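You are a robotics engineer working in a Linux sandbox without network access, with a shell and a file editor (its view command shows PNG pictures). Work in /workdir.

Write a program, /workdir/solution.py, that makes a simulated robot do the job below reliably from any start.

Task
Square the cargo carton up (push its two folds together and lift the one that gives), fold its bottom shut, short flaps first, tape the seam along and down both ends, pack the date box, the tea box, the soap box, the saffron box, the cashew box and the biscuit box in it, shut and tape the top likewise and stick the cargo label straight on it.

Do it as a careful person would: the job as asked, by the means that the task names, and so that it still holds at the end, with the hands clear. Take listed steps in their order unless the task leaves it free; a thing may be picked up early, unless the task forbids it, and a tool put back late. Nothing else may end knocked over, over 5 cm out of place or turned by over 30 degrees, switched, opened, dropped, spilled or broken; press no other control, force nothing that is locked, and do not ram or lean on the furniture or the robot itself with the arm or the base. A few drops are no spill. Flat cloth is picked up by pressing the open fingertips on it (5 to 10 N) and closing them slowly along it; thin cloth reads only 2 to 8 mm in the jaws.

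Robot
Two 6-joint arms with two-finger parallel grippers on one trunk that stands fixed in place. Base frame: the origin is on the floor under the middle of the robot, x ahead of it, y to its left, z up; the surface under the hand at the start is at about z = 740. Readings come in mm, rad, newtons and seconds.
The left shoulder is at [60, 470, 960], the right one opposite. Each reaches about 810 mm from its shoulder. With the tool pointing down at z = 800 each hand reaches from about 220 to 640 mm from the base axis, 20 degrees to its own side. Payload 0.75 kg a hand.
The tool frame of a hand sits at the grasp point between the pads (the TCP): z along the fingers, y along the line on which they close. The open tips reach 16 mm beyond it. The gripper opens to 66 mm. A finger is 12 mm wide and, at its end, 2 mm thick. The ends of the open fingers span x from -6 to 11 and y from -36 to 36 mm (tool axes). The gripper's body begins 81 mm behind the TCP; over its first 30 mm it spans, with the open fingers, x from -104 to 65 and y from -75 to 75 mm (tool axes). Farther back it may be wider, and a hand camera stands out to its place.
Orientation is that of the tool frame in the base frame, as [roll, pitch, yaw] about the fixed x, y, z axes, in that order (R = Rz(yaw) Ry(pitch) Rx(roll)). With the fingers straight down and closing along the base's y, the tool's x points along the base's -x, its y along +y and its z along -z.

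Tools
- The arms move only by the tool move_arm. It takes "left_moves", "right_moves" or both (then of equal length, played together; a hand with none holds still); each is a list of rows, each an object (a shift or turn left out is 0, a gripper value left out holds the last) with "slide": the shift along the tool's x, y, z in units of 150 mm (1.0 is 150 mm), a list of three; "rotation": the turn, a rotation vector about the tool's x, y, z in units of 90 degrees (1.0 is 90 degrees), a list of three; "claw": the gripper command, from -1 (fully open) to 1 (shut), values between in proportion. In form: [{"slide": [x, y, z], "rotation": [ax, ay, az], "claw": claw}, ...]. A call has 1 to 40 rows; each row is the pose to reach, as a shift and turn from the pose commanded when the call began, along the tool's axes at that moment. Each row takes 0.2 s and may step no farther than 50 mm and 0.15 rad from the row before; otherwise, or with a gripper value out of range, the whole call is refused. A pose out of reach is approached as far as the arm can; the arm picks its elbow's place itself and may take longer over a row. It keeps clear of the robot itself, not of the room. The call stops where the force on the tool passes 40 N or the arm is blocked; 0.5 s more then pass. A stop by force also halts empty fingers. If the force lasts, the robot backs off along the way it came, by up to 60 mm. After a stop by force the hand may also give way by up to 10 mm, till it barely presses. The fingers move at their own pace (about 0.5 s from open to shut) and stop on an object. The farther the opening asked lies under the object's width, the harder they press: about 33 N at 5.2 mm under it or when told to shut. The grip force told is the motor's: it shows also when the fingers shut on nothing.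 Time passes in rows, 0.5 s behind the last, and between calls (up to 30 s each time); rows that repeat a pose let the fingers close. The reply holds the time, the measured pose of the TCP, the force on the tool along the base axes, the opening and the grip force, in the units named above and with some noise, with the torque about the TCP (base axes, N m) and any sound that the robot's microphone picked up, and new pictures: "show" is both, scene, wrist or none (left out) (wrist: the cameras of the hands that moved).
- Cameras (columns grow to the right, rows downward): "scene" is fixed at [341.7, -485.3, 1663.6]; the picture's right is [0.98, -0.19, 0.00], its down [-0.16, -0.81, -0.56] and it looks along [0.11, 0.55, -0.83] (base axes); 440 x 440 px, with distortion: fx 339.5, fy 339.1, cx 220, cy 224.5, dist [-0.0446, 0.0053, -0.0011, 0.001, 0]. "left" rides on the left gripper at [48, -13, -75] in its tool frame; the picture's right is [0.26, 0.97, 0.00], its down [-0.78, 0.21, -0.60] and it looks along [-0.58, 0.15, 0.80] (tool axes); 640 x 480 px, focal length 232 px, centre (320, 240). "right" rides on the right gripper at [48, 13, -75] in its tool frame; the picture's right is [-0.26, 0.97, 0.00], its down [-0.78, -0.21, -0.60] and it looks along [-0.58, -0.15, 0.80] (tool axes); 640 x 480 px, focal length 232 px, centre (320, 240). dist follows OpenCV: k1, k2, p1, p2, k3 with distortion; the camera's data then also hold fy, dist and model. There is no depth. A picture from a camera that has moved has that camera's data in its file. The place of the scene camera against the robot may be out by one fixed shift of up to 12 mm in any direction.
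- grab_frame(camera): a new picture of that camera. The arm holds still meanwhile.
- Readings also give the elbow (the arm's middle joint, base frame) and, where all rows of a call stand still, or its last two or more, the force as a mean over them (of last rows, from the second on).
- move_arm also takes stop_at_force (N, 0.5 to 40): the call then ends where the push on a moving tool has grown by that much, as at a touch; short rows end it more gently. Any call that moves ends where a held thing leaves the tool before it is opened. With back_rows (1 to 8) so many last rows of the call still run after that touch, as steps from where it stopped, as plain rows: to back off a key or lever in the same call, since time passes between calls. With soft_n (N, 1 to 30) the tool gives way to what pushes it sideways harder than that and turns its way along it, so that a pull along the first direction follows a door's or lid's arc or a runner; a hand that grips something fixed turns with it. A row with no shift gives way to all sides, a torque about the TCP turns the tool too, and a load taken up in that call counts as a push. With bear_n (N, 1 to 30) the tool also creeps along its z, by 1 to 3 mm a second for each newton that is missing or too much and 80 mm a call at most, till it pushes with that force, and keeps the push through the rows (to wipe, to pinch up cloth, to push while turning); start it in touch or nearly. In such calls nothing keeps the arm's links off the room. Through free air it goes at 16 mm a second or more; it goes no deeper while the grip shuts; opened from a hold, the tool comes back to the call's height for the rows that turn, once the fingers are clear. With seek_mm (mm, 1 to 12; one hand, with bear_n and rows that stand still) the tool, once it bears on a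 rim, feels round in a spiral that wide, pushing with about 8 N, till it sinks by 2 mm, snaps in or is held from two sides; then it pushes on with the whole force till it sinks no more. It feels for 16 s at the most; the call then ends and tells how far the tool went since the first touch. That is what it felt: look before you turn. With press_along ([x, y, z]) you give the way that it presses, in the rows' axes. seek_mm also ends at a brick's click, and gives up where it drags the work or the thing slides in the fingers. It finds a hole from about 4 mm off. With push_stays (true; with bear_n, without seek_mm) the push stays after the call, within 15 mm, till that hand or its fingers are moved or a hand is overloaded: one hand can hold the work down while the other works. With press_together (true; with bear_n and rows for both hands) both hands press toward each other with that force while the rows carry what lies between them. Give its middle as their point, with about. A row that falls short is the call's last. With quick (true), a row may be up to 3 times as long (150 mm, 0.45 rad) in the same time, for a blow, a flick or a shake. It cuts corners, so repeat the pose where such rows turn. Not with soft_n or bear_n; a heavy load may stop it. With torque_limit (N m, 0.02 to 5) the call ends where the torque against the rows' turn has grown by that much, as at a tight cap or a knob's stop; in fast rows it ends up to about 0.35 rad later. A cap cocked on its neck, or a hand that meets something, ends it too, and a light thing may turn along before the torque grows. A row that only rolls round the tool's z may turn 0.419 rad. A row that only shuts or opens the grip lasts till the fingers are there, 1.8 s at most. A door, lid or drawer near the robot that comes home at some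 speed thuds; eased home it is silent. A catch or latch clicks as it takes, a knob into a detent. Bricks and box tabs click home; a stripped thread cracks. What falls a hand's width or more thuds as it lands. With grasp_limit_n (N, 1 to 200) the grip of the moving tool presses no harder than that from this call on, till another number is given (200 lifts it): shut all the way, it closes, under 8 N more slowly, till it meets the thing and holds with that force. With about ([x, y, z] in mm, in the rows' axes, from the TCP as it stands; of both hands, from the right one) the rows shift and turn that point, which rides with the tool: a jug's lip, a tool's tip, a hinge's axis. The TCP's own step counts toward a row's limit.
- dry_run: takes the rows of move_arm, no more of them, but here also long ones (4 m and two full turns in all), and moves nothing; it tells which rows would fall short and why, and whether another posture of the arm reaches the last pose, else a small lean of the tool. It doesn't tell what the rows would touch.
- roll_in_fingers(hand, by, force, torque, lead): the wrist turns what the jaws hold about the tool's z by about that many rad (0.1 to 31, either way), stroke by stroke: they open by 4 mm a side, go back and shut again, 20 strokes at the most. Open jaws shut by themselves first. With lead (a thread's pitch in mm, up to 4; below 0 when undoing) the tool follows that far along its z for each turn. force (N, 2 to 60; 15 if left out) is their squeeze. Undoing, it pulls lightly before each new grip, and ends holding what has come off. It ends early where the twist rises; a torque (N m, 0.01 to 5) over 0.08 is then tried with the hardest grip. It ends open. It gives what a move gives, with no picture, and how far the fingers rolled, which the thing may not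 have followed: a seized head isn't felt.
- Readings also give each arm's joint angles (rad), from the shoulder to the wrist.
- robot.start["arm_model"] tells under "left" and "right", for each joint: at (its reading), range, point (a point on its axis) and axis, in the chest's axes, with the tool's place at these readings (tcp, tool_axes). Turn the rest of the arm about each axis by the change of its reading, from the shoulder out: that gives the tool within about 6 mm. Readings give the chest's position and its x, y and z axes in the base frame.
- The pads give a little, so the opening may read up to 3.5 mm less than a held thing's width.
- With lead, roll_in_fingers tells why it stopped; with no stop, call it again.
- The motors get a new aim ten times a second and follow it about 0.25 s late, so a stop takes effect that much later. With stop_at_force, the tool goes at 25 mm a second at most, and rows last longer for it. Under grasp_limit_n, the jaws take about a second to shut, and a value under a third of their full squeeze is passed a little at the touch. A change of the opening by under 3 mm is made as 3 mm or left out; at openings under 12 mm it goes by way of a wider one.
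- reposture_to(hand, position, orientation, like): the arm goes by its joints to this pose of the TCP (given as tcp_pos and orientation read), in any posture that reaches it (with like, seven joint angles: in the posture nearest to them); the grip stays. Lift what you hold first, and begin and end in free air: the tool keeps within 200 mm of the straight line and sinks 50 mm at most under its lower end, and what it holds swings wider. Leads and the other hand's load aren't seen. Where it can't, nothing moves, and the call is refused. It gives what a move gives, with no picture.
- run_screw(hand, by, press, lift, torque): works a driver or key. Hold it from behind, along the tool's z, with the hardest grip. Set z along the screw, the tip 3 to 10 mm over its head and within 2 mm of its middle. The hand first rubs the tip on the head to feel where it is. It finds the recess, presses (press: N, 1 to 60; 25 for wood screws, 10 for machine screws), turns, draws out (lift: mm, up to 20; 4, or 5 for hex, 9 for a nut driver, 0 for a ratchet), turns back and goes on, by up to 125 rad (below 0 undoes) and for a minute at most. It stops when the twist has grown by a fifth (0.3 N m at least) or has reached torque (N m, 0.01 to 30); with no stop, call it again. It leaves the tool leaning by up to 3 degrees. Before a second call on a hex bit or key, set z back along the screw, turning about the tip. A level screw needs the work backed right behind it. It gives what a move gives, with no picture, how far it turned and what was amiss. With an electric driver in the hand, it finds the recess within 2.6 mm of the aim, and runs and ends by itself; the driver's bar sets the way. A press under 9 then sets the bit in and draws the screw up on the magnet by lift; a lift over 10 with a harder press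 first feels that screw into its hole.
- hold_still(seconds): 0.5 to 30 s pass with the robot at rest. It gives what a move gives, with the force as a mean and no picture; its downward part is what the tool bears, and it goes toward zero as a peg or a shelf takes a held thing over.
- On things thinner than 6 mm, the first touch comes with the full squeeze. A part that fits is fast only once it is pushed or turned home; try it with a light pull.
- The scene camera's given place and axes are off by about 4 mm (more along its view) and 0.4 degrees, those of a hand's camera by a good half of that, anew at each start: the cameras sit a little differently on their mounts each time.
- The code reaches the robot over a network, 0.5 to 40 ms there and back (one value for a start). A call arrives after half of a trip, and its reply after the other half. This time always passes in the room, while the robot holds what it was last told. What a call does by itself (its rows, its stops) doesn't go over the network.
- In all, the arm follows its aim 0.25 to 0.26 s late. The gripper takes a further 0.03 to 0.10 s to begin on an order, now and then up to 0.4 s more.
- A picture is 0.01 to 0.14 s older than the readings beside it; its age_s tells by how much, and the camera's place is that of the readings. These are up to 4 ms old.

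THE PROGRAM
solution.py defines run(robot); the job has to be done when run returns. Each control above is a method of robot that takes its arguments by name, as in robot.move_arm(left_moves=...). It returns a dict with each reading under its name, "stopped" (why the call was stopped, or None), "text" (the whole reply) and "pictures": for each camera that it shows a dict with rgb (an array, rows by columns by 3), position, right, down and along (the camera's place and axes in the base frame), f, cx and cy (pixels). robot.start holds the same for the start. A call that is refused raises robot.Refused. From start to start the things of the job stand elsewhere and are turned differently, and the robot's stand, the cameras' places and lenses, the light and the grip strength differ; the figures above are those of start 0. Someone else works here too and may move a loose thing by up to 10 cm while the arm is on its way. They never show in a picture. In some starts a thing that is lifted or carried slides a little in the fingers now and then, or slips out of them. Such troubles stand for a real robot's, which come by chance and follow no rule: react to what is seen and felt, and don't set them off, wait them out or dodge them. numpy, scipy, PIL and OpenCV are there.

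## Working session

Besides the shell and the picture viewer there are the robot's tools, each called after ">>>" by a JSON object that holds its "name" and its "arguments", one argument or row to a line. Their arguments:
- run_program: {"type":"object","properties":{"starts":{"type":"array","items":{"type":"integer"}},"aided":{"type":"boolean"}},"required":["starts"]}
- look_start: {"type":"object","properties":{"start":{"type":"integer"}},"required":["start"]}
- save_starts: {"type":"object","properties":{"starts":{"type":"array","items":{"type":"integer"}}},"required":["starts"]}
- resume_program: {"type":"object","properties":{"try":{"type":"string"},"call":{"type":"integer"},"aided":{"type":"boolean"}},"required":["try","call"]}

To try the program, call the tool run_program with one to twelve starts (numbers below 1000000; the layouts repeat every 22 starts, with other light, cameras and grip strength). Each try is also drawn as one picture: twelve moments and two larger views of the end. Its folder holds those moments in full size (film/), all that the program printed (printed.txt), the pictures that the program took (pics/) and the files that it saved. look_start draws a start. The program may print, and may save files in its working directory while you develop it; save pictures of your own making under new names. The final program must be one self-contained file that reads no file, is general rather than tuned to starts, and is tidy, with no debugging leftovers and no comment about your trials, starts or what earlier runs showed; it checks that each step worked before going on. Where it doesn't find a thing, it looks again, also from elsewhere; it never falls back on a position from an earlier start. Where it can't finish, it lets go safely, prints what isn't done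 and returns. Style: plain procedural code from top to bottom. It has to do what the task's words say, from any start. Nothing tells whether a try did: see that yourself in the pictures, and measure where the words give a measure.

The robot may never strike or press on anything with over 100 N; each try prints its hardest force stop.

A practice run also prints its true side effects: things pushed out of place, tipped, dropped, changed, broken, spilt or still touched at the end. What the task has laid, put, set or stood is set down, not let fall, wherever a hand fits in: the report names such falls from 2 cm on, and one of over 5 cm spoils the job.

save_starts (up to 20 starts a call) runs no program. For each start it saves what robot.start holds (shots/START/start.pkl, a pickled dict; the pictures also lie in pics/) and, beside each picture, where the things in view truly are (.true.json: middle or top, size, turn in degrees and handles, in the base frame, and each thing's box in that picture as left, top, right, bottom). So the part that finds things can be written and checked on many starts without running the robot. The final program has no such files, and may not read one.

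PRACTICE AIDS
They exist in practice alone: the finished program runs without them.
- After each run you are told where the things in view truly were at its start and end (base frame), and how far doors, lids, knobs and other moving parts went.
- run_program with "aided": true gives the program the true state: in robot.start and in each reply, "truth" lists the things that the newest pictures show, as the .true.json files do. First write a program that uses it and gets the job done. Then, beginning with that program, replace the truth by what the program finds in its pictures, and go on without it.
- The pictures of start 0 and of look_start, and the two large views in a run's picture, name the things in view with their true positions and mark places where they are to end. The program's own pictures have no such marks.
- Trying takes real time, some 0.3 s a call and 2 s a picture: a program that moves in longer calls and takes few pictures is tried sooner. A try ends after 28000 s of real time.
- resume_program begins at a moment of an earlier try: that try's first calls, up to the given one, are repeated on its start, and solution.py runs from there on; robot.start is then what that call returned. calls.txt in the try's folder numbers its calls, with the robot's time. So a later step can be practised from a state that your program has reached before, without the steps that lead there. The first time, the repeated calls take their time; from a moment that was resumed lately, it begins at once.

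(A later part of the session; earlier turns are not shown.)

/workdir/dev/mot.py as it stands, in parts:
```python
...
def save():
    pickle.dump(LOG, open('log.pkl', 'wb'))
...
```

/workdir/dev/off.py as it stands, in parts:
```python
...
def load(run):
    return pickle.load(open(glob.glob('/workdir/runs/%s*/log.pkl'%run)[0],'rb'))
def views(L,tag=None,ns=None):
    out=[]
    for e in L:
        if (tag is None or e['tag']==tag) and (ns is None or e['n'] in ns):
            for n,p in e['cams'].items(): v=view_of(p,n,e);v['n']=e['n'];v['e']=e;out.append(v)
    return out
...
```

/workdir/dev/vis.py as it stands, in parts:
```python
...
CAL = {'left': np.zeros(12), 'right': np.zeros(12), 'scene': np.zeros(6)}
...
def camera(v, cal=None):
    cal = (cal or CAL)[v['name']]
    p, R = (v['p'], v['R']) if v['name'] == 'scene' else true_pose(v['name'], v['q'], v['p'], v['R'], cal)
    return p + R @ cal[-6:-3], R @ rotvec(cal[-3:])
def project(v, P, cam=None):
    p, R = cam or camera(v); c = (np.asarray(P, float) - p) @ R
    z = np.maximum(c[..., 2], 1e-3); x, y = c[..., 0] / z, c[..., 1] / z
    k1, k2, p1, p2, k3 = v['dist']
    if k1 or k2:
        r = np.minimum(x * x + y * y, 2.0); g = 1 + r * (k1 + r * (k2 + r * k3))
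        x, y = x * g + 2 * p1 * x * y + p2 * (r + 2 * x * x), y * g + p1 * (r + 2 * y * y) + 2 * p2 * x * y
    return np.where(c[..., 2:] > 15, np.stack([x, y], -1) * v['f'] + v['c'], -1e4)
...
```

```bash
cd /workdir/dev; cat steps.py; for f in e45 e43 e41 e11 e3 e14 e15 e26; do echo "## $f"; cat $f.py; done; cat up.py off.py
```

```text
def lean(a, b, roll=0.):
    """Tool whose top leans a degrees to the carton's +x and b degrees to its +y; at roll 0 the tool's x runs along the carton's."""
    z = rx(-math.radians(b)) @ ry(math.radians(a)) @ -UP
    return BOX['R'] @ rx(-math.radians(b)) @ ry(math.radians(a)) @ np.diag([1., -1, -1]) @ rz(math.radians(roll))
def local(x, y, z): return BOX['c'] + BOX['R'] @ [x, y, 52.5 + z]
def truth_box(end='bottom'):
    T = {}
    for e in LOG[-4:] + [S['last']]: T.update({t['name'][13:]: t for t in e.get('truth', []) if t['name'].startswith('cargo carton')})
    w = [n for n in T if n.endswith('wall')][0]; th = T[w]['now'] if 'back' not in w else 180 - T[w]['now']
    sk = math.radians(90 - th) * (1 if end == 'bottom' else -1); ins = T.get('inside'); ref = T.get('') or T.get('back wall')
    a = math.radians((T.get('') or ins)['yaw']); a += math.pi * round(wrap(math.atan2(BOX['R'][1, 0], BOX['R'][0, 0]) - a) / math.pi); B = rz(a)
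    o = np.array(ref['centre']) - [7, -4, 0]; k = 1 if (o - BOX['c']) @ B[:, 1] > 0 else 3
    BOX.update(c=o - B @ side_of(sk, k)[0], R=B, sk=sk); ROOM['carton'] = carton_blocks(BOX['c'], B, sk, np.radians(BOX.get('up', [0, 0, 0, 0])))
    print('carton', BOX['c'], '%.1f %.1f' % (math.degrees(a), math.degrees(sk)))
def see():
    grab('scene', 'f'); end = 'bottom' if BOX['c'][2] > 830 else 'top'
    if 'DRY' in globals(): ROOM['carton'] = carton_blocks(BOX['c'], BOX['R'], 0, np.radians(BOX.get('up', [0, 0, 0, 0])))
    else: truth_box(end)
def fold_gap(th): return float(np.interp(th, [45, 85], [36, 0]))
def near_tip(th, F=0., off=0.):
    P, o = on_flap(0, th, np.interp(th, [50, 90], [60, 54]), 0, off)
    return at(P, rz(-BOX['sk']) @ lean(np.interp(th, [0, 70], [30, 45]), -10, np.interp(th, [40, 95], [90, 10])), [2, -fold_gap(th) / 2, 16], -F * o)
def far_tip(th, F=0., off=0.):
    P, o = on_flap(2, th, np.interp(th, [50, 90], [60, 44]), np.interp(th, [40, 90], [0, -8]), off)
    return at(P, rz(-BOX['sk']) @ lean(np.interp(th, [0, 50, 90], [-20, -30, -40]), 20, np.interp(th, [35, 85], [-90, 0])), [2, -fold_gap(th) / 2, 16], -F * o)
def straddle(x, y, z, lam, w, F=0., side=0.): return at(local(x, y, z), lean(42, lam, 180), [2, w / 2, 16], BOX['R'] @ [0, side, -F])
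def right_long(ps, F=0., off=0., side=0.):
    P, o = on_flap(1, ps, np.interp(ps, [0, 30, 90], [66, 60, 52]), 30, off)
    return at(P, lean(-8, np.interp(ps, [0, 90], [34, 30])), [2, 34, 16], -F * o + side * BOX['R'][:, 1])
def left_long(ps, F=0., off=0.):
    P, o = on_flap(3, ps, np.interp(ps, [0, 30, 90], [66, 62, 58]), 25, off)
    return at(P, lean(15, -32), [2, 0, 16], -F * o)
def wait(t):
    S['last'] = S['robot'].hold_still(seconds=t); note(S['last'])
def close_flaps():
    for h, (p, R, F) in (('left', near_tip(0, off=15)), ('right', far_tip(0, off=15))): travel(h, p + [0, 0, 42], R, g=36)
    trim('left', 'right', n=1)
    both([{'left': near_tip(0, 0, 15), 'right': far_tip(0, 0, 15)}], step=12)
    trim('left', 'right', n=1, show='both', tag='f'); status(); sk = BOX['sk']
    both([{'left': near_tip(0, 0, 3), 'right': far_tip(0, 0, 3)}], step=8)
    for ths in (range(0, 15, 2), range(16, 31, 3), range(32, 61, 4), range(64, 101, 4)):
        path = {h: [] for h in HANDS}
        for th in ths:
            BOX['sk'] = sk * np.interp(th, [4, 28], [1, 0]); path['left'].append(near_tip(th, min(th / 2, 8))); path['right'].append(far_tip(th, min(th / 2, 8)))
        play(path, {h: [fold_gap(th) for th in ths] for h in HANDS}, show='both', tag='f'); status('%d' % th)
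def close_long():
    p, R, F = S['aim']['left']
    play({'left': poly('left', [(p + [0, 0, 25], R), (local(115, 0, 100), R)], 12)}, {'left': 44}); BOX['up'] = [50, 0, 95, 0]; see()
    travel('left', *straddle(140, -64, 75, 0, 44))
    line('left', *straddle(135, -64, 70, 0, 44)); trim('left', n=1, show='both', tag='f'); status('over')
    play({'left': poly('left', [straddle(96, -64, 40, 0, 44), straddle(90, -66, 15, 0, 44, 8), straddle(88, -68, -10, 0, 44, 10)], 6)}, show='both', tag='f'); status('down')
    for lams in (range(0, 25, 4), range(28, 51, 4)):
        ws = [np.interp(l, [0, 20, 48], [36, 20, 10]) for l in lams]
        play({'left': [straddle(88, np.interp(l, [0, 20], [-71, -80]), np.interp(l, [20, 48], [-10, -7]), l, w, 11) for l, w in zip(lams, ws)]}, {'left': ws}, show='both', tag='f'); status('%d' % lams[-1])
    p, R, F = S['aim']['right']; q = right_long(0, off=15)
    play({'right': poly('right', [(p + BOX['R'] @ [0, 10, 15], R), (local(-75, 30, 70), R), (local(-45, 70, 125), lean(-12, 25)), (q[0] + [0, 0, 55], q[1])], 15)}); BOX['up'] = [90, 0, 90, 42]; see()
    line('right', *right_long(0, off=15), g=66, step=12); trim('right', n=1, show='both', tag='f'); status('at')
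    line('right', *right_long(0, 0, 3))
    for pss in (range(0, 37, 3), range(39, 61, 3), range(63, 91, 3)):
        Fs = [np.interp(ps, [0, 14, 78, 90], [0, 9, 11, 22]) for ps in pss]; lams = [np.interp(ps, [36, 60], [48, 22]) for ps in pss]; ws = [np.interp(ps, [40, 70], [10, 16]) for ps in pss]
        play({'right': [right_long(ps, F) for ps, F in zip(pss, Fs)], 'left': [straddle(88, -80, -7, l, w, np.interp(ps, [50, 80], [11, 3]), F * math.cos(math.radians(ps))) for ps, F, l, w in zip(pss, Fs, lams, ws)]}, {'left': ws}, show='both', tag='f'); status('%d' % pss[-1])
    close_rest()
def close_rest():
    p, R, F = S['aim']['left']
    for d in (12, 50, 100): line('left', p - R[:, 2] * d + BOX['R'] @ [0, -min(d / 4, 4), 0], R, g=34, step=10, show='both', tag='f'); status('out')
    BOX['up'] = [90, 90, 90, 22]; see(); travel('left', *left_long(22, off=20), g=0); trim('left', n=1); line('left', *left_long(22, off=3))
    for pss in (range(22, 55, 4), range(58, 91, 4)):
        Fs = [np.interp(ps, [22, 34, 78, 90], [0, 9, 10, 16]) for ps in pss]
        play({'left': [left_long(ps, F) for ps, F in zip(pss, Fs)], 'right': [right_long(90, 22, 0, -F * math.cos(math.radians(ps))) for ps, F in zip(pss, Fs)]}, show='both', tag='f'); status('%d' % pss[-1])
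    wait(15)
    both([{'left': left_long(ps, 3), 'right': right_long(ps, 3)} for ps in (85, 70, 55)] + [{'left': left_long(45, 0, 40), 'right': right_long(45, 0, 40)}], step=10, show='both', tag='f'); status('free')
def gun_grasp(H, yaw):
    G = rz(yaw); return np.array(H, float) + G @ [35, 0, -2], G @ tilted(0, 42, 180)
def pick_gun(H, yaw):
    p, R = gun_grasp(H, yaw)
    travel('right', p - R[:, 2] * 40 + [0, 0, 50], R, g=44); line('right', p - R[:, 2] * 20 + [0, 0, 22]); trim('right', n=1); line('right', p + [0, 0, 4], step=8); trim('right', n=1, show='both', tag='g'); status('at gun')
    grip('right', 0, 4); Rg = tilted(0, 54.4, 180)
    GUN.update(R=Rg.T, p=np.array([-25., 0, -31]) + Rg.T @ np.array([230.4, -35, 0])); LOAD['right'] = (Rg.T @ np.array([75., 10, 0]), 4.)
    line('right', p + [0, 0, 24], step=5); line('right', p + [0, 0, 180], step=12, show='both', tag='g'); gun_balls()
def hold_both(z, F=0.): return at(local(88, 0, z), lean(35, 0, 180), [4, 0, 16], [0, 0, -F])
def side_press(z, F=0.): return at(local(10, -58, z), lean(15, -32), [2, 0, 16], [0, 0, -F])
def roller():
    p, R = pose('right'); return BOX['R'].T @ (p + R @ GUN['p'] - BOX['c']) - [0, 0, 52.5]
def tape():
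    travel('left', *hold_both(75), g=66); trim('left', n=1); status()
    travel('right', *gp(-165, 25, 78)); gst('far')
    play({'left': poly('left', [hold_both(42), hold_both(34, 14), hold_both(0, 20), hold_both(0, 24)], 6)}, show='both', tag='g'); status('held')
    play({'right': poly('right', [gp(-160, -50, 80), gp(-150, -52, 80)], 8)}, free=0.6); gst()
    gm((-135.5, -52, 80), (-135.5, -52, 80, 8), cam=False); x = roller()[0]
    gm((x, -52, 80, 8), (x, -5, 78, 8), cam=False)
    gm((x, 2, 78, 8), (x, 12, 78, 4), (x + 3, 22, 78, 0), (x + 26, 22, 78), step=4, cam=False)
    gm((x + 27, 14, 78), (x + 27, 14, 78, 0, -9), cam=False); z = roller()[2]; assert z > 7
    gm((x + 35, z, 78, 3, -9), (15, z, 80, 3, -9), cam=False)
    p, R, F = S['aim']['left']; play({'left': poly('left', [hold_both(3), hold_both(20), (local(150, -60, 70), R)], 10)})
    BOX['up'] = [90] * 4; see(); travel('left', *at(local(-10, -130, 60), lean(15, -32), [2, 0, 16]), g=0); status()
    gm((102, z, 76, 3, -9), cam=False); gm((104, z - 2, 38, 2, -8), cam=False); z = roller()[2]
    play({'left': poly('left', [side_press(30), side_press(0), side_press(0, 20)], 10)}, show='both', tag='g'); status('side')
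    gm((114, z + 2, 38, 4, -7), step=3, cam=False)
    gm((118, 14, 38, 4, 0), (140, 12, 39, 3, 0), step=4, cam=False)
    gm((141, -6, 39, 2, 0), step=4, cam=False); assert roller()[2] < -3
    gm((135.5, -8, 38, 0, 0), (135.5, -8, 38, -9, 0), step=3, cam=False); x = roller()[0]; assert x > 120
    gm((x, -30, 38, -9, -1), step=4, cam=False); gm((x, -52, 38, -9, -1), step=4, cam=False)
    for p in ((x + 2, -52, 48, -5), (x + 14, -60, 54, -2), (x + 20, -68, 58, -2), (x + 22, -74, 62, -2), (x + 24, -76, 70, -2), (x + 40, -74, 70)): gm(*[p], cam=False)
    gm((175, -20, 75), cam=False)
    play({'left': poly('left', [side_press(2), side_press(30), (local(20, -130, 70), lean(15, -32))], 10)})
    travel('right', *gp(-100, 120, 75, 0, 0, 250)); gst('away')
    peek('left', local(235, -60, 70), local(100, 0, -10)); travel('left', [350, 400, 1050], tilted(0, 0)); grab('scene', 'g')
def put_gun(H, yaw):
    p, R = gun_grasp(H, yaw)
    travel('right', p + [0, 0, 120], R); line('right', p + [0, 0, 45], step=12, show='both', tag='g'); gst(); LOAD.pop('right'); HELD.pop('right')
    line('right', p + [0, 0, 4], step=5, show='both', tag='g'); gst(); grip('right', 44, 4)
    play({'right': poly('right', [(p - R[:, 2] * 20 + [0, 0, 25], R), (p - R[:, 2] * 40 + [0, 0, 90], R)], 10)}, show='both', tag='g'); gst()
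def vee(h, c, u, al, pitch, F=0., back=0.):
    z0 = u * SIDE[h]; R = rotvec(-u * math.radians(al)) @ rotvec(np.cross(UP, z0) * math.radians(pitch)) @ frame(z0, UP * SIDE[h]) @ rz(math.radians(-12 * (h == 'left')))
    return at(c - z0 * (123 + back), R, [2, 0, 16], F * z0)
def flip(c1, t1):
    t0 = math.degrees(math.atan2(BOX['R'][1, 0], BOX['R'][0, 0])); c0 = BOX['c'] * [1, 1, 0]; b0 = {'left': 15, 'right': 45}; F = 9; c1 = np.r_[c1, 0]
    def both_at(z, al, b, F=0., back=0.):
        k = al / 180; u = rz(math.radians((t0 - 29) * (1 - k) + (t1 + 29) * k))[:, 0]
        return {h: vee(h, c0 + (c1 - c0) * k + z * UP, u, al, b[h], F, back) for h in HANDS}
    for h in HANDS: travel(h, *both_at(880, 0, b0, 0, 65)[h], g=66, near=np.radians([0, 0, 0, 0, -50, 0]) if h == 'left' else None)
    both([both_at(844, 0, b0, 0, 45)], free=0.7); both([both_at(844, 0, b0, 0, 12)], step=10, free=0.5); status('near')
    both([both_at(844, 0, b0), both_at(844, 0, b0, F)], step=3, show='scene', tag='v'); status('held')
    def pit(al): k = math.cos(math.radians(al)); return {'left': 0, 'right': (45 if k > 0 else 25) * k * abs(k)}
    both([both_at(870, 0, b0, F)], step=5)
    both([both_at(932, 0, pit(0), F)], step=8)
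    both([both_at(932, al, pit(al), F) for al in range(5, 181, 5)], show='scene', tag='v'); status('over')
    b1 = {'left': -38, 'right': -35}
    both([both_at(890, 180, {'left': -10, 'right': -35}, F), both_at(845, 180, b1, F)], step=8, show='scene', tag='v'); status('low')
    both([both_at(824, 180, b1, F)], step=4, show='scene', tag='v'); status('down')
    both([both_at(826, 180, b1), both_at(828, 180, b1, 0, 15), both_at(860, 180, b1, 0, 60)], step=6, show='scene', tag='v'); status('free')
    BOX.update(c=c1 + 792 * UP, R=rz(math.radians(t1)), up=[0] * 4)
SIZES = {'date': (100, 55, 36), 'tea': (90, 52, 40), 'soap': (85, 52, 30), 'saffron': (60, 45, 22), 'cashew': (85, 50, 38), 'biscuit': (95, 48, 35)}
SLOTS = {'date': (56, 1, 30, 18, 0, 0, -10), 'tea': (54, -1, 30, 18, 0, 0, -8), 'soap': (-48, 1, 28, 17, 0, 27, 8), 'saffron': (-48, -1, 28, 17, 0, 27, 8), 'cashew': (-48, 1, 34, 20, 30, 27, 8), 'biscuit': (-50, -1, 34, 20, 22, 27, 10)}
FLIP = np.diag([1., -1, -1])
def box_block(n, c, yaw): return (np.array([c[0], c[1], TABLE + SIZES[n][2] / 2]), rz(yaw), np.array(SIZES[n]) / 2)
def box_grasp(n, c, yaw, lam, e, be=0.):
    L, W, H = SIZES[n]; B = rz(yaw)
    return np.array([c[0], c[1], TABLE + H - (3 if H > 25 else -1)]) + B[:, 0] * e, B @ rx(math.radians(be)) @ ry(math.radians(lam)) @ FLIP
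def pack(n, c, yaw):
    x, s, y, be, base, lam, e = SLOTS[n]; L, W, H = SIZES[n]; ROOM.pop(n); best = None
    for a in (yaw, yaw + math.pi):
        for b in (0, 5, -5, 10, -10, 15, -15, 20, -20):
            p, R = box_grasp(n, c, a, lam, e, b); q = ik('left', p, R)
            if q is None or ik('left', p + 70 * UP, R) is None or np.linalg.norm(chain('left', q)[1] - SHOULDER['left']) > 596 or abs(q[4]) < 0.3: continue
            cost = abs(b) + 3 * abs(q[5]) + max(0, 12 - clearance('left', q, 66, ('table',))) * 2
            if best is None or cost < best[0]: best = (cost, p, R, q, b)
    cost, p, R, q, b = best; print(n, 'grasp', cost, b, np.degrees(q))
    travel('left', p + 70 * UP, R, g=66, near=q); line('left', p + 28 * UP, free=0.6, show='both', tag='p'); line('left', p, step=8, show='both', tag='p'); status('at ' + n)
    grip('left', 0, 3, grasp_limit_n=12); status('grip'); print(S['last']['left_finger_force'])
    line('left', p + 20 * UP, step=6); line('left', p + 90 * UP, show='both', tag='p'); status('up'); d = 3 if H > 25 else -1
    HELD['left'] = np.array([np.r_[(ry(math.radians(lam)) @ FLIP).T @ [u - e, 0, d - H / 2], 32] for u in (-L / 2 + 20, 0, L / 2 - 20)])
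    R = BOX['R'] @ rx(s * math.radians(be)) @ ry(math.radians(lam)) @ FLIP; r = math.radians(be)
    z = 747.5 + base + (H - d) * math.cos(r) + W / 2 * math.sin(r)
    def spot(y, z, k=1.): return BOX['c'] * [1, 1, 0] + BOX['R'] @ [x + e, s * y, z], BOX['R'] @ rx(s * k * r) @ ry(math.radians(lam)) @ FLIP
    travel('left', *spot(0, 995, 0)); line('left', *spot(5, 960, 0.2), free=0.6, show='both', tag='p'); status('over')
    play({'left': poly('left', [spot(y + 8, 900), spot(y + 8, 868), spot(y - 6, 848), spot(y - 6, z + 22)], 10)}, show='both', tag='p'); status('in')
    play({'left': poly('left', [spot(y, z + 12), spot(y, z)], 4)}, show='both', tag='p'); status('down'); print(truth(n + ' box'))
    grip('left', min(66, W + 14), 4); HELD.pop('left')
    play({'left': poly('left', [spot(y - 1, z + 25), spot(y, 880), spot(0, 965, 0)], 15)}, show='both', tag='p'); status('out'); print(truth(n + ' box'))
def shift(c1, t1, diag):
    t0 = math.degrees(math.atan2(BOX['R'][1, 0], BOX['R'][0, 0])); c0 = BOX['c'] * [1, 1, 0]; c1 = np.r_[c1, 0]; b = {'left': 30, 'right': 54}
    def both_at(k, z, F=0., back=0.):
        u = rz(math.radians(t0 + (t1 - t0) * k + diag * 29))[:, 0]; out = {}
        for h in HANDS:
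            z0 = u * SIDE[h]; R = rotvec(np.cross(UP, z0) * math.radians(b[h])) @ frame(z0, -UP)
            out[h] = at(c0 + (c1 - c0) * k + z * UP - z0 * (123 + back), R, [2, 0, 16], F * z0)
        return out
    for h in HANDS: travel(h, *both_at(0, 860, 0, 65)[h], g=66, near=branch(h, [both_at(0, 860, 0, 65)[h]] + [both_at(k / 10, 820)[h] for k in range(11)]))
    both([both_at(0, 820, 0, 45)], free=0.7); both([both_at(0, 820, 0, 12)], step=10, free=0.5); status('near')
    both([both_at(0, 820), both_at(0, 820, 8)], step=3, show='both', tag='v'); status('held')
    both([both_at(k / 20, 820, 8) for k in range(1, 21)], show='both', tag='v'); status('moved')
    both([both_at(1, 820), both_at(1, 822, 0, 15), both_at(1, 865, 0, 60)], step=6, show='scene', tag='v'); status('free')
    BOX.update(c=c1 + 792 * UP, R=rz(math.radians(t1)))
## e45
def run(robot):
    init(robot); quiet()
    try:
        c=np.array([285.,-282,815]); B=rz(math.radians(-11))
        ROOM['feeder']=[(np.array([311,-287,778.]),B,np.array([62,62,38.])),(c,B,np.array([57,38,3.]))]
        ROOM['flat']=[(np.array([383,10,745.]),np.eye(3),np.array([150,220,8.]))]
        ROOM['gun']=[(np.array([518,-387,769.]),rz(math.radians(88)),np.array([154,63,29.]))]
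        for e in ((-40,0,150),(-50,140,40),(-50,-150,30),(-110,60,70),(-60,130,10),(60,0,150)):
            peek('right', c+B@e, c+B@[-40,0,0]); print([t for t in S['last']['truth'] if 'label' in t['name']])
    finally: finish()
## e43
def run(robot):
    init(robot,('071',234)); quiet()
    try:
        BOX.update(c=np.array([401,-37,792.]),R=rz(math.radians(149)),sk=0.,up=[0]*4); see()
        ROOM['feeder']=[(np.array([313,-286,778.]),rz(math.radians(-11)),np.array([90,60,38.]))]
        ROOM['gun']=[(np.array([518,-387,769.]),rz(math.radians(88)),np.array([154,63,29.]))]
        for h in HANDS: grip(h,66,1,grasp_limit_n=200)
        sk=BOX['sk']; close_flaps(); BOX['sk']=sk
        close_long(); BOX['up']=[90,53,90,53]; see(); ROOM.pop('gun')
        pick_gun([526,-479,769.],math.radians(88)); tape(); put_gun([526,-479,769.],math.radians(88))
    finally: finish()
## e41
THINGS = {'date': ((331, 334), 96), 'tea': ((611, 442), 66), 'soap': ((308, 450), -153), 'saffron': ((509, 342), -74), 'cashew': ((619, 307), 99), 'biscuit': ((452, 475), -20)}
def run(robot):
    init(robot,('069',131)); quiet()
    try:
        BOX.update(c=np.array([398.2,-39,876.]),R=rz(math.radians(146)),sk=0.,up=[90]*4); see()
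        ROOM['feeder']=[(np.array([320,-290,778.]),rz(math.radians(-11)),np.array([90,60,38.]))]
        ROOM['gun']=[(np.array([525,-391,769.]),rz(math.radians(88)),np.array([154,63,29.]))]
        for n,(c,a) in THINGS.items(): ROOM[n]=[box_block(n,c,math.radians(a))]
        flip((392,10),90); see()
        travel('right',np.array([450,-280,1000.]),tilted(30,10))
        for n,(c,a) in THINGS.items(): pack(n,c,math.radians(a)); see()
        shift((398,-39),150,-1); see()
    finally: finish()
## e11
def run(robot):
    init(robot,('024',9)); quiet()
    try:
        o=np.array([383,102,740.]); C=rz(math.radians(4))
        T=[2,0,16]
        def RR(th): return C@tilted(90,np.interp(th,[0,90,150],[30,42,32]),90)
        RL=C@tilted(-90,32,-90)
        def fold(th): return np.array([0,-120-170*math.cos(math.radians(th)),170*math.sin(math.radians(th))+1])
        def rp(th,F,d=(0,0,0)): return at(o+C@(fold(th)+d),RR(th),T,[0,0,-F])
        s=o[1]-30
        both([{'left':at(o+C@[0,128,20],RL,T),'right':rp(85,3)}],step=5,show='scene',tag='sq');status()
        both([{'left':at(o+C@[0,122-s,20],RL,T),'right':rp(85,2,[0,-s,0])}],step=8,show='scene',tag='sq');status()
        o=o+C@[0,-s,0]
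        both([{'left':at(o+C@[0,145,30],RL,T),'right':rp(85,3)},{'left':at(o+C@[0,170,150],RL,T)},{'left':at(o+C@[0,330,200],RL,T)}],show='scene',tag='sq');status()
        for th in (100,120,135,148):
            play({'right':poly('right',[rp(th-8,2),rp(th,2)],5)},show='scene',tag='sq');status(str(th))
        play({'right':poly('right',[rp(th,0,[0,0,(148-th)*0.25]) for th in range(140,79,-10)],8)},show='scene',tag='sq');status()
        line('right',S['aim']['right'][0]+[0,-60,60],show='scene',tag='sq');status()
        grip('right',0,20,show='both',tag='sq');status()
    finally: finish()
## e3
def ang(): 
    t=truth('cargo carton left wall') or truth('cargo carton right wall'); return t['now']
def run(robot):
    init(robot)
    try:
        t=truth('cargo carton'); o=np.r_[t['centre'][:2],740.]; a=t['yaw']+90; C=rz(math.radians(a))
        RL=C@tilted(-90,32,90); T=[2,0,16]
        def RR(th): return C@tilted(90,30+min(th,90)*0.2,90)
        goto('left',*at(o+C@[0,140,40],RL,T),g=0)
        goto('right',*at(o+C@[0,-310,50],RR(0),T),g=0)
        both([{'left':at(o+C@[0,136,-2],RL,T),'right':at(o+C@[0,-310,4],RR(0),T)}],step=8)
        def ps(th,F):
            f=np.array([0,-120-170*math.cos(math.radians(th)),170*math.sin(math.radians(th))+1]); u=C@unit(np.array([0,120,0])-f)
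            return {'left':at(o+C@[0,123,-2],RL,T,-u*F+[0,0,-2]),'right':at(o+C@(f+[0,-2,0]),RR(th),T,u*F)}
        both([ps(th,F) for th,F in ((2,5),(2,10),(10,10),(12,16),(20,15),(30,12),(45,9),(60,7),(75,5),(90,4),(100,3))],step=5,show='scene',tag='sq');status()
        line('left',*at(o+C@[0,220,90],C@tilted(-90,50,90),T),show='both',tag='sq');status()
        def rp(th,F):
            return at(o+C@[0,-120-170*math.cos(math.radians(th)),170*math.sin(math.radians(th))+1],RR(th),T,[0,0,-F])
        for th in (108,116,124):
            line('right',*rp(th,2),step=5,show='scene',tag='sq');status(str(th))
        for th in (110,100,90):
            line('right',*rp(th,0),step=5,show='scene',tag='sq');status(str(th))
        line('right',*rp(80,-8),step=5,show='scene',tag='sq');status()
        line('right',S['aim']['right'][0]+C@[0,-60,20],step=5,show='scene',tag='sq');status()
        grip('right',0,30,show='both',tag='sq');status()
    finally: finish()
## e14
def run(robot):
    init(robot,('025',19)); quiet()
    try:
        for h in HANDS: S['v'][h]=np.zeros(6)
        c=np.array([386.5,13,828.5]); C=rz(math.radians(4))
        R0=rz(math.radians(-18))@frame([1,0,0],[0,1,0])
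        def hold(c,K,out=0): return at(c+K@([-112,-7,86.5]-out*R0[:,2]),K@R0,[2,0,0])
        print(pose('left'),np.degrees(S['q']['left']))
        p,R,F=hold(c,C,60)
        goto('left',p+[0,0,40],R,g=36,near=np.radians([0,0,0,-90,80,50])); line('left',p,R); trim('left',n=2); status()
        line('left',*hold(c,C)); trim('left',n=1,show='both',tag='f'); status()
        grip('left',0,4,show='both',tag='f'); status()
        for z in (20,40,60,80):
            line('left',*hold(c+[0,0,z],C),step=8,show='scene',tag='f'); status()
        for a in (15,30,45,60,75,90):
            line('left',*hold(c+[-a*0.3,a*0.5,80],C@rz(math.radians(a*0.3))@ry(math.radians(a))),step=10,show='scene',tag='f'); status()
    finally: finish()
## e15
def run(robot):
    init(robot,('029',36)); quiet()
    try:
        R0=rz(math.radians(-18))@frame([1,0,0],[0,1,0])
        def hold(c,K,out=0): return at(c+K@([-112,-7,86.5]-out*R0[:,2]),K@R0,[2,0,0])
        K=ry(math.radians(88))
        line('left',*hold(np.array([355,30,905]),K),step=10,show='scene',tag='f'); status()
        line('left',*hold(np.array([355,30,872]),ry(math.pi/2)),step=6,show='scene',tag='f'); status()
        grip('left',36,4,show='scene',tag='f'); status()
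        line('left',*hold(np.array([355,30,872]),ry(math.pi/2),45),show='scene',tag='f'); status()
        for t in S['last']['truth']:
            if 'carton' in t['name']: print(t)
    finally: finish()
## e26
def run(robot):
    init(robot,('029',36)); quiet()
    try:
        R0=rz(math.radians(-18))@frame([1,0,0],[0,1,0])
        def hold(c,K,out=0): return at(c+K@([-112,-7,86.5]-out*R0[:,2]),K@R0,[2,0,0])
        travel('right',[380,-330,1050],tilted(20,20,0))
        K=rz(math.radians(57))@ry(math.radians(90)); c=np.array([385-40,-35+23,876.])
        line('left',*hold(c+[0,0,35],K),step=10); line('left',*hold(c-[0,0,14],K),step=6)
        grip('left',36,4); line('left',*hold(c,K,55))
        BOX.update(c=np.array([385,-35,876.]),R=rz(math.radians(148)),sk=0.,up=[0,0,0,0]); see()
        close_flaps()
    finally: finish()
import sys
exec(open('/workdir/dev/off.py').read())
from PIL import Image, ImageDraw
# usage: up.py run cols cams[:tags] x,y,z|truthname width_mm [ns] : upright crops round a point
run=sorted(glob.glob('/workdir/runs/*'),key=lambda s:int(s.split('/')[-1].split('_')[0]))[-1] if sys.argv[1]=='-' else glob.glob('/workdir/runs/%s*'%sys.argv[1])[0]
L=pickle.load(open(run+'/log.pkl','rb'));cols=int(sys.argv[2]);cams,_,tag=sys.argv[3].partition(':');w=float(sys.argv[5]);ns=eval('['+sys.argv[6]+']') if len(sys.argv)>6 else None
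ims=[];N=int(min(480,1500/cols))
for e in L:
    if (ns and e['n'] not in ns) or (tag and not any(e['tag'].startswith(t) for t in tag.split(','))): continue
    for c,p in e['cams'].items():
        if cams!='all' and c not in cams.split(','): continue
        CAL.update(e['cal']); v=view_of(p,c,e); T=np.array(eval(sys.argv[4]),float); eye=camera(v)[0]
        z=unit(T-eye); x=unit(np.cross(z,[0,0,1]) if abs(z[2])<0.95 else np.cross(z,[1,0,0])); y=np.cross(z,x)
        a,b=np.meshgrid(np.linspace(-w/2,w/2,N),np.linspace(-w*0.4,w*0.4,int(N*0.8)))
        im=Image.fromarray(sample(v['rgb'],project(v,T+a[...,None]*x+b[...,None]*y)).astype(np.uint8))
        ImageDraw.Draw(im).text((3,3),'%d %s %s'%(e['n'],c[0],e['tag']),fill=(255,255,0));ims.append(im)
w,h=ims[0].size
W=Image.new('RGB',(w*cols,h*((len(ims)+cols-1)//cols)))
for k,i in enumerate(ims):W.paste(i,(k%cols*w,k//cols*h))
W.save('/workdir/v.png');print(run,len(ims),W.size)
import glob,pickle,json,sys,warnings
exec(open('/workdir/dev/kin.py').read());exec(open('/workdir/dev/vis.py').read())
np.set_printoptions(precision=1,suppress=True,linewidth=200)
def load(run):
    return pickle.load(open(glob.glob('/workdir/runs/%s*/log.pkl'%run)[0],'rb'))
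def views(L,tag=None,ns=None):
    out=[]
    for e in L:
        if (tag is None or e['tag']==tag) and (ns is None or e['n'] in ns):
            for n,p in e['cams'].items(): v=view_of(p,n,e);v['n']=e['n'];v['e']=e;out.append(v)
    return out
def tr(L,name):
    for e in L:
        for t in e.get('truth',[]):
            if t['name']==name: return t
```

View /workdir/v.png

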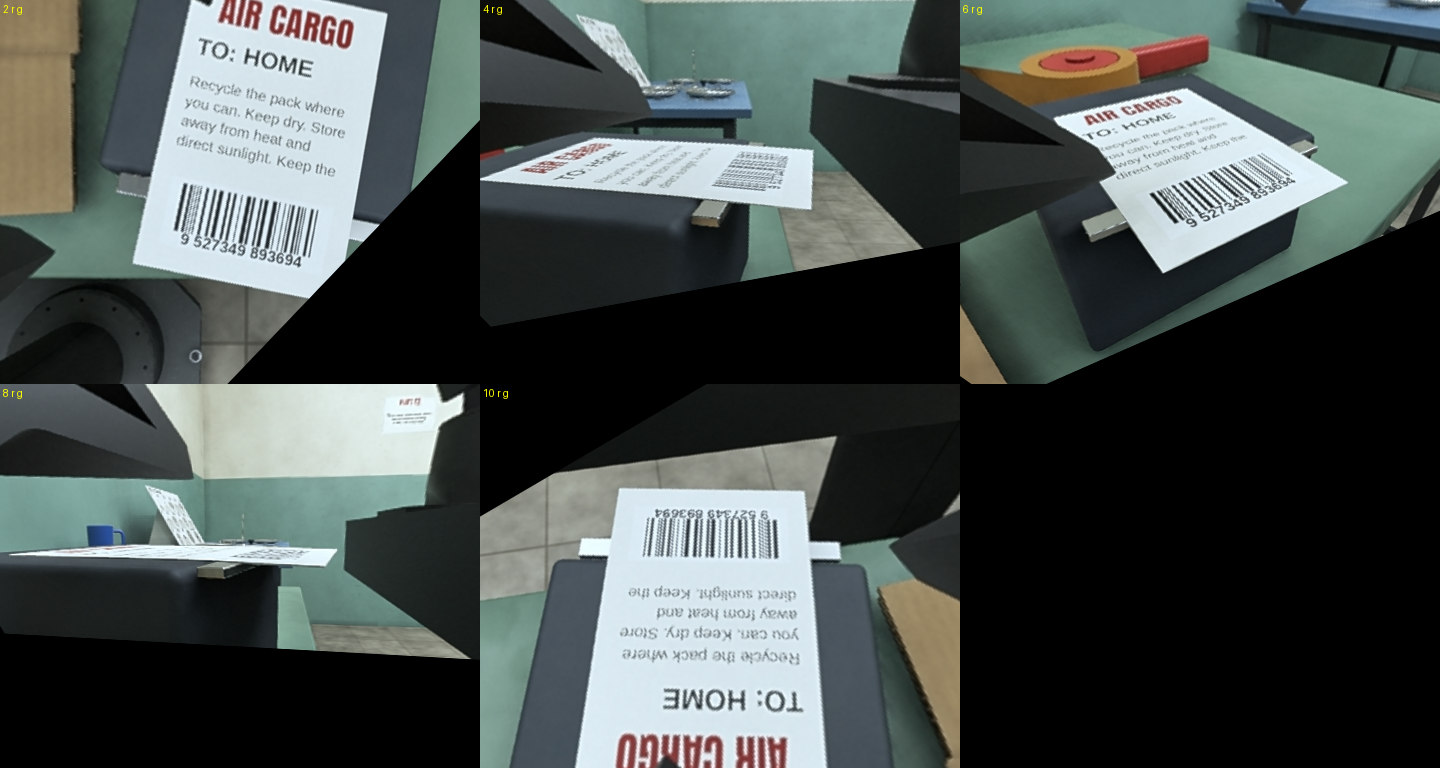

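```bash
cd /workdir; cat runs/075*/out.txt | cut -c1-600; python3 - <<'E'
import json,glob
for s in range(20):
    f=glob.glob('shots/%d/*scene*.true.json'%s)+glob.glob('shots/%d/pics/*scene*.true.json'%s)
    T=json.load(open(f[0]))
    T=T if isinstance(T,list) else T.get('things',T)
    if s==18:
        for t in T: print(t)
    print(s,[(t['name'][:12],t['centre'],t['yaw']) for t in T if 'label' in t['name'] or 'gun' in t['name']])
E
```

```text
[{'name': 'cargo label', 'centre': [292.0, -286.0, 815.0], 'size': [76.0, 114.0, 0.0], 'yaw': -101.0, 'tilt': 0, 'foot_top_z': [814.0, 816.0]}, {'name': 'label feeder', 'centre': [318.0, -291.0, 777.0], 'size': [120.0, 118.0, 75.0], 'yaw': -101.0, 'tilt': 0, 'foot_top_z': [740.0, 815.0]}]
[{'name': 'cargo label', 'centre': [292.0, -286.0, 815.0], 'size': [76.0, 114.0, 0.0], 'yaw': -101.0, 'tilt': 0, 'foot_top_z': [814.0, 816.0]}, {'name': 'label feeder', 'centre': [318.0, -291.0, 777.0], 'size': [120.0, 118.0, 75.0], 'yaw': -101.0, 'tilt': 0, 'foot_top_z': [740.0, 815.0]}]
no peek [ 207.3 -419.7  845. ]
[{'name': 'cargo label', 'centre': [292.0, -286.0, 815.0], 'size': [76.0, 114.0, 0.0], 'yaw': -101.0, 'tilt': 0, 'foot_top_z': [814.0, 816.0]}, {'name': 'label feeder', 'centre': [318.0, -291.0, 777.0], 'size': [120.0, 118.0, 75.0], 'yaw': -101.0, 'tilt': 0, 'foot_top_z': [740.0, 815.0]}]
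[{'name': 'cargo label', 'centre': [292.0, -286.0, 815.0], 'size': [76.0, 114.0, 0.0], 'yaw': -101.0, 'tilt': 0, 'foot_top_z': [814.0, 816.0]}, {'name': 'label feeder', 'centre': [318.0, -291.0, 777.0], 'size': [120.0, 118.0, 75.0], 'yaw': -101.0, 'tilt': 0, 'foot_top_z': [740.0, 815.0]}]
[{'name': 'cargo label', 'centre': [292.0, -286.0, 815.0], 'size': [76.0, 114.0, 0.0], 'yaw': -101.0, 'tilt': 0, 'foot_top_z': [814.0, 816.0]}, {'name': 'label feeder', 'centre': [318.0, -291.0, 777.0], 'size': [120.0, 118.0, 75.0], 'yaw': -101.0, 'tilt': 0, 'foot_top_z': [740.0, 815.0]}]
[{'name': 'cargo label', 'centre': [292.0, -286.0, 815.0], 'size': [76.0, 114.0, 0.0], 'yaw': -101.0, 'tilt': 0, 'foot_top_z': [814.0, 816.0]}, {'name': 'label feeder', 'centre': [318.0, -291.0, 777.0], 'size': [120.0, 118.0, 75.0], 'yaw': -101.0, 'tilt': 0, 'foot_top_z': [740.0, 815.0]}]
0 [('cargo label', [360.0, -310.0, 815.0], -65.0)]
1 [('cargo label', [371.0, -295.0, 815.0], -60.0)]
2 [('cargo label', [302.0, -287.0, 815.0], -119.0)]
3 [('cargo label', [270.0, -265.0, 815.0], -90.0)]
4 [('cargo label', [320.0, -265.0, 815.0], -90.0)]
5 [('cargo label', [411.0, -323.0, 815.0], -65.0)]
6 [('cargo label', [270.0, -265.0, 815.0], -90.0)]
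7 [('cargo label', [270.0, -265.0, 815.0], -90.0)]
8 [('cargo label', [370.0, -265.0, 815.0], -90.0), ('label feeder', [396.0, -265.0, 777.0], -90.0)]
9 [('cargo label', [370.0, -265.0, 815.0], -90.0)]
10 [('cargo label', [356.0, -259.0, 815.0], -108.0), ('label feeder', [381.0, -267.0, 777.0], -108.0)]
11 [('cargo label', [298.0, -289.0, 815.0], -71.0)]
12 [('cargo label', [321.0, -319.0, 815.0], -60.0)]
13 [('cargo label', [370.0, -265.0, 815.0], -90.0), ('label feeder', [396.0, -265.0, 777.0], -90.0)]
14 [('cargo label', [312.0, -309.0, 815.0], -67.0), ('label feeder', [336.0, -298.0, 777.0], -67.0)]
15 [('cargo label', [270.0, -265.0, 815.0], -90.0)]
16 [('cargo label', [303.0, -315.0, 815.0], -76.0)]
17 [('cargo label', [370.0, -265.0, 815.0], -90.0), ('label feeder', [396.0, -265.0, 777.0], -90.0)]
{'name': 'cargo carton', 'centre': [383.0, 102.0, 742.0], 'size': [240.0, 101.0, 4.0], 'yaw': -86.0, 'tilt': 0, 'foot_top_z': [740.0, 743.0]}
{'name': 'date box', 'centre': [331.0, 334.0, 758.0], 'size': [100.0, 55.0, 36.0], 'yaw': 96.0, 'tilt': 0, 'foot_top_z': [740.0, 776.0], 'box': [173, 289, 208, 341]}
{'name': 'cargo carton inside', 'top': [339.0, 99.0, 828.0], 'size': [228.0, 158.0], 'yaw': -86.0}
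{'name': 'tea box', 'centre': [611.0, 442.0, 760.0], 'size': [90.0, 52.0, 40.0], 'yaw': 66.0, 'tilt': 0, 'foot_top_z': [740.0, 780.0], 'box': [60, 254, 106, 292]}
{'name': 'soap box', 'centre': [308.0, 450.0, 755.0], 'size': [85.0, 52.0, 30.0], 'yaw': -153.0, 'tilt': 0, 'foot_top_z': [740.0, 770.0], 'box': [143, 341, 190, 378]}
{'name': 'saffron box', 'centre': [509.0, 342.0, 751.0], 'size': [60.0, 45.0, 22.0], 'yaw': -74.0, 'tilt': 0, 'foot_top_z': [740.0, 762.0], 'box': [127, 264, 157, 288]}
{'name': 'cashew box', 'centre': [619.0, 307.0, 759.0], 'size': [85.0, 50.0, 38.0], 'yaw': 99.0, 'tilt': 0, 'foot_top_z': [740.0, 778.0], 'box': [104, 218, 141, 257]}
{'name': 'biscuit box', 'centre': [452.0, 475.0, 757.0], 'size': [95.0, 48.0, 35.0], 'yaw': -20.0, 'tilt': 0, 'foot_top_z': [740.0, 775.0], 'box': [96, 299, 133, 350]}
{'name': 'cargo label', 'centre': [292.0, -286.0, 815.0], 'size': [76.0, 114.0, 0.0], 'yaw': -101.0, 'tilt': 0, 'foot_top_z': [814.0, 816.0], 'box': [343, 143, 387, 178]}
{'name': 'cargo carton back bottom flap', 'centre': [300.0, -74.0, 752.0], 'handles': [[268.0, -115.0, 752.0]], 'moves': 'turns', 'axis': [0.06, -1.0, 0.0], 'pivot': [343.0, -71.0, 752.0], 'now': 0.0, 'shut_open': [90.0, 0.0], 'box': [274, 183, 347, 255]}
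{'name': 'cargo carton back wall', 'centre': [394.0, -68.0, 752.0], 'moves': 'turns', 'axis': [-1.0, -0.06, 0.0], 'pivot': [402.0, -187.0, 750.0], 'now': 178.0, 'shut_open': [90.0, 0.0], 'box': [241, 167, 320, 239]}
{'name': 'cargo carton front bottom flap', 'centre': [289.0, 96.0, 742.0], 'handles': [[252.0, 132.0, 742.0]], 'moves': 'turns', 'axis': [-0.06, 1.0, 0.0], 'pivot': [332.0, 99.0, 742.0], 'now': 0.0, 'shut_open': [90.0, 0.0], 'box': [273, 238, 315, 287]}
{'name': 'cargo carton left bottom flap', 'centre': [291.0, 131.0, 749.0], 'handles': [[258.0, 102.0, 750.0]], 'moves': 'turns', 'axis': [0.06, -1.0, 0.03], 'pivot': [334.0, 134.0, 749.0], 'now': 0.0, 'shut_open': [90.0, 0.0], 'box': [243, 238, 299, 286]}
{'name': 'cargo carton left wall', 'centre': [381.0, 137.0, 749.0], 'moves': 'turns', 'axis': [-1.0, -0.06, 0.0], 'pivot': [386.0, 52.0, 750.0], 'now': 2.0, 'shut_open': [90.0, 0.0], 'box': [223, 219, 271, 271]}
{'name': 'cargo carton back top flap', 'centre': [488.0, -62.0, 752.0], 'handles': [[522.0, -59.0, 752.0]], 'moves': 'turns', 'axis': [-0.06, 1.0, 0.0], 'pivot': [445.0, -64.0, 752.0], 'now': 0.0, 'shut_open': [90.0, 0.0], 'box': [217, 155, 290, 218]}
{'name': 'cargo carton front top flap', 'centre': [477.0, 108.0, 742.0], 'handles': [[511.0, 110.0, 742.0]], 'moves': 'turns', 'axis': [0.06, -1.0, 0.0], 'pivot': [434.0, 105.0, 742.0], 'now': 0.0, 'shut_open': [90.0, 0.0], 'box': [176, 204, 241, 245]}
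18 [('cargo label', [292.0, -286.0, 815.0], -101.0)]
19 [('cargo label', [377.0, -334.0, 815.0], -95.0)]
```

```bash
cd /workdir; cat > /tmp/a.py <<'E'
exec(open('/workdir/dev/off.py').read())
from PIL import Image
L=load('075'); CAL.update(L[0]['cal']); V=views(L)
ims=[]
for v in V:
    if v['n'] not in (0,4,8,10): continue
    if v['n']==0 and v['name']!='scene': continue
    im=np.clip((v['rgb']/255.)**0.5*255,0,255).astype(np.uint8).copy()
    if v['name']=='scene': im=cv2.resize(im,None,fx=1,fy=1)
    def ln(a,b,c):
        P=np.linspace(a,b,200); u=project(v,P)
        for x in u:
            if abs(x).max()<2000: cv2.circle(im,tuple(np.round(x).astype(int)),0,c,-1)
    ln([185,-700,833],[185,700,833],(255,0,0)); ln([185,-700,783],[185,700,783],(255,255,0))
    W=np.zeros((480,640,3),np.uint8); W[:im.shape[0],:im.shape[1]]=im[:480,:640]; ims.append(W); print(v['n'],v['name'],camera(v)[0])
Image.fromarray(np.vstack([np.hstack(ims[:2]),np.hstack(ims[2:4])])).save('v.png')
E
python3 /tmp/a.py
```

```text
0 scene [  29.5  584.2 1641.7]
4 right [ 260.  -138.3  854.7]
8 right [ 249.4 -144.7  824.1]
10 right [ 344.8 -292.2  963.6]
```

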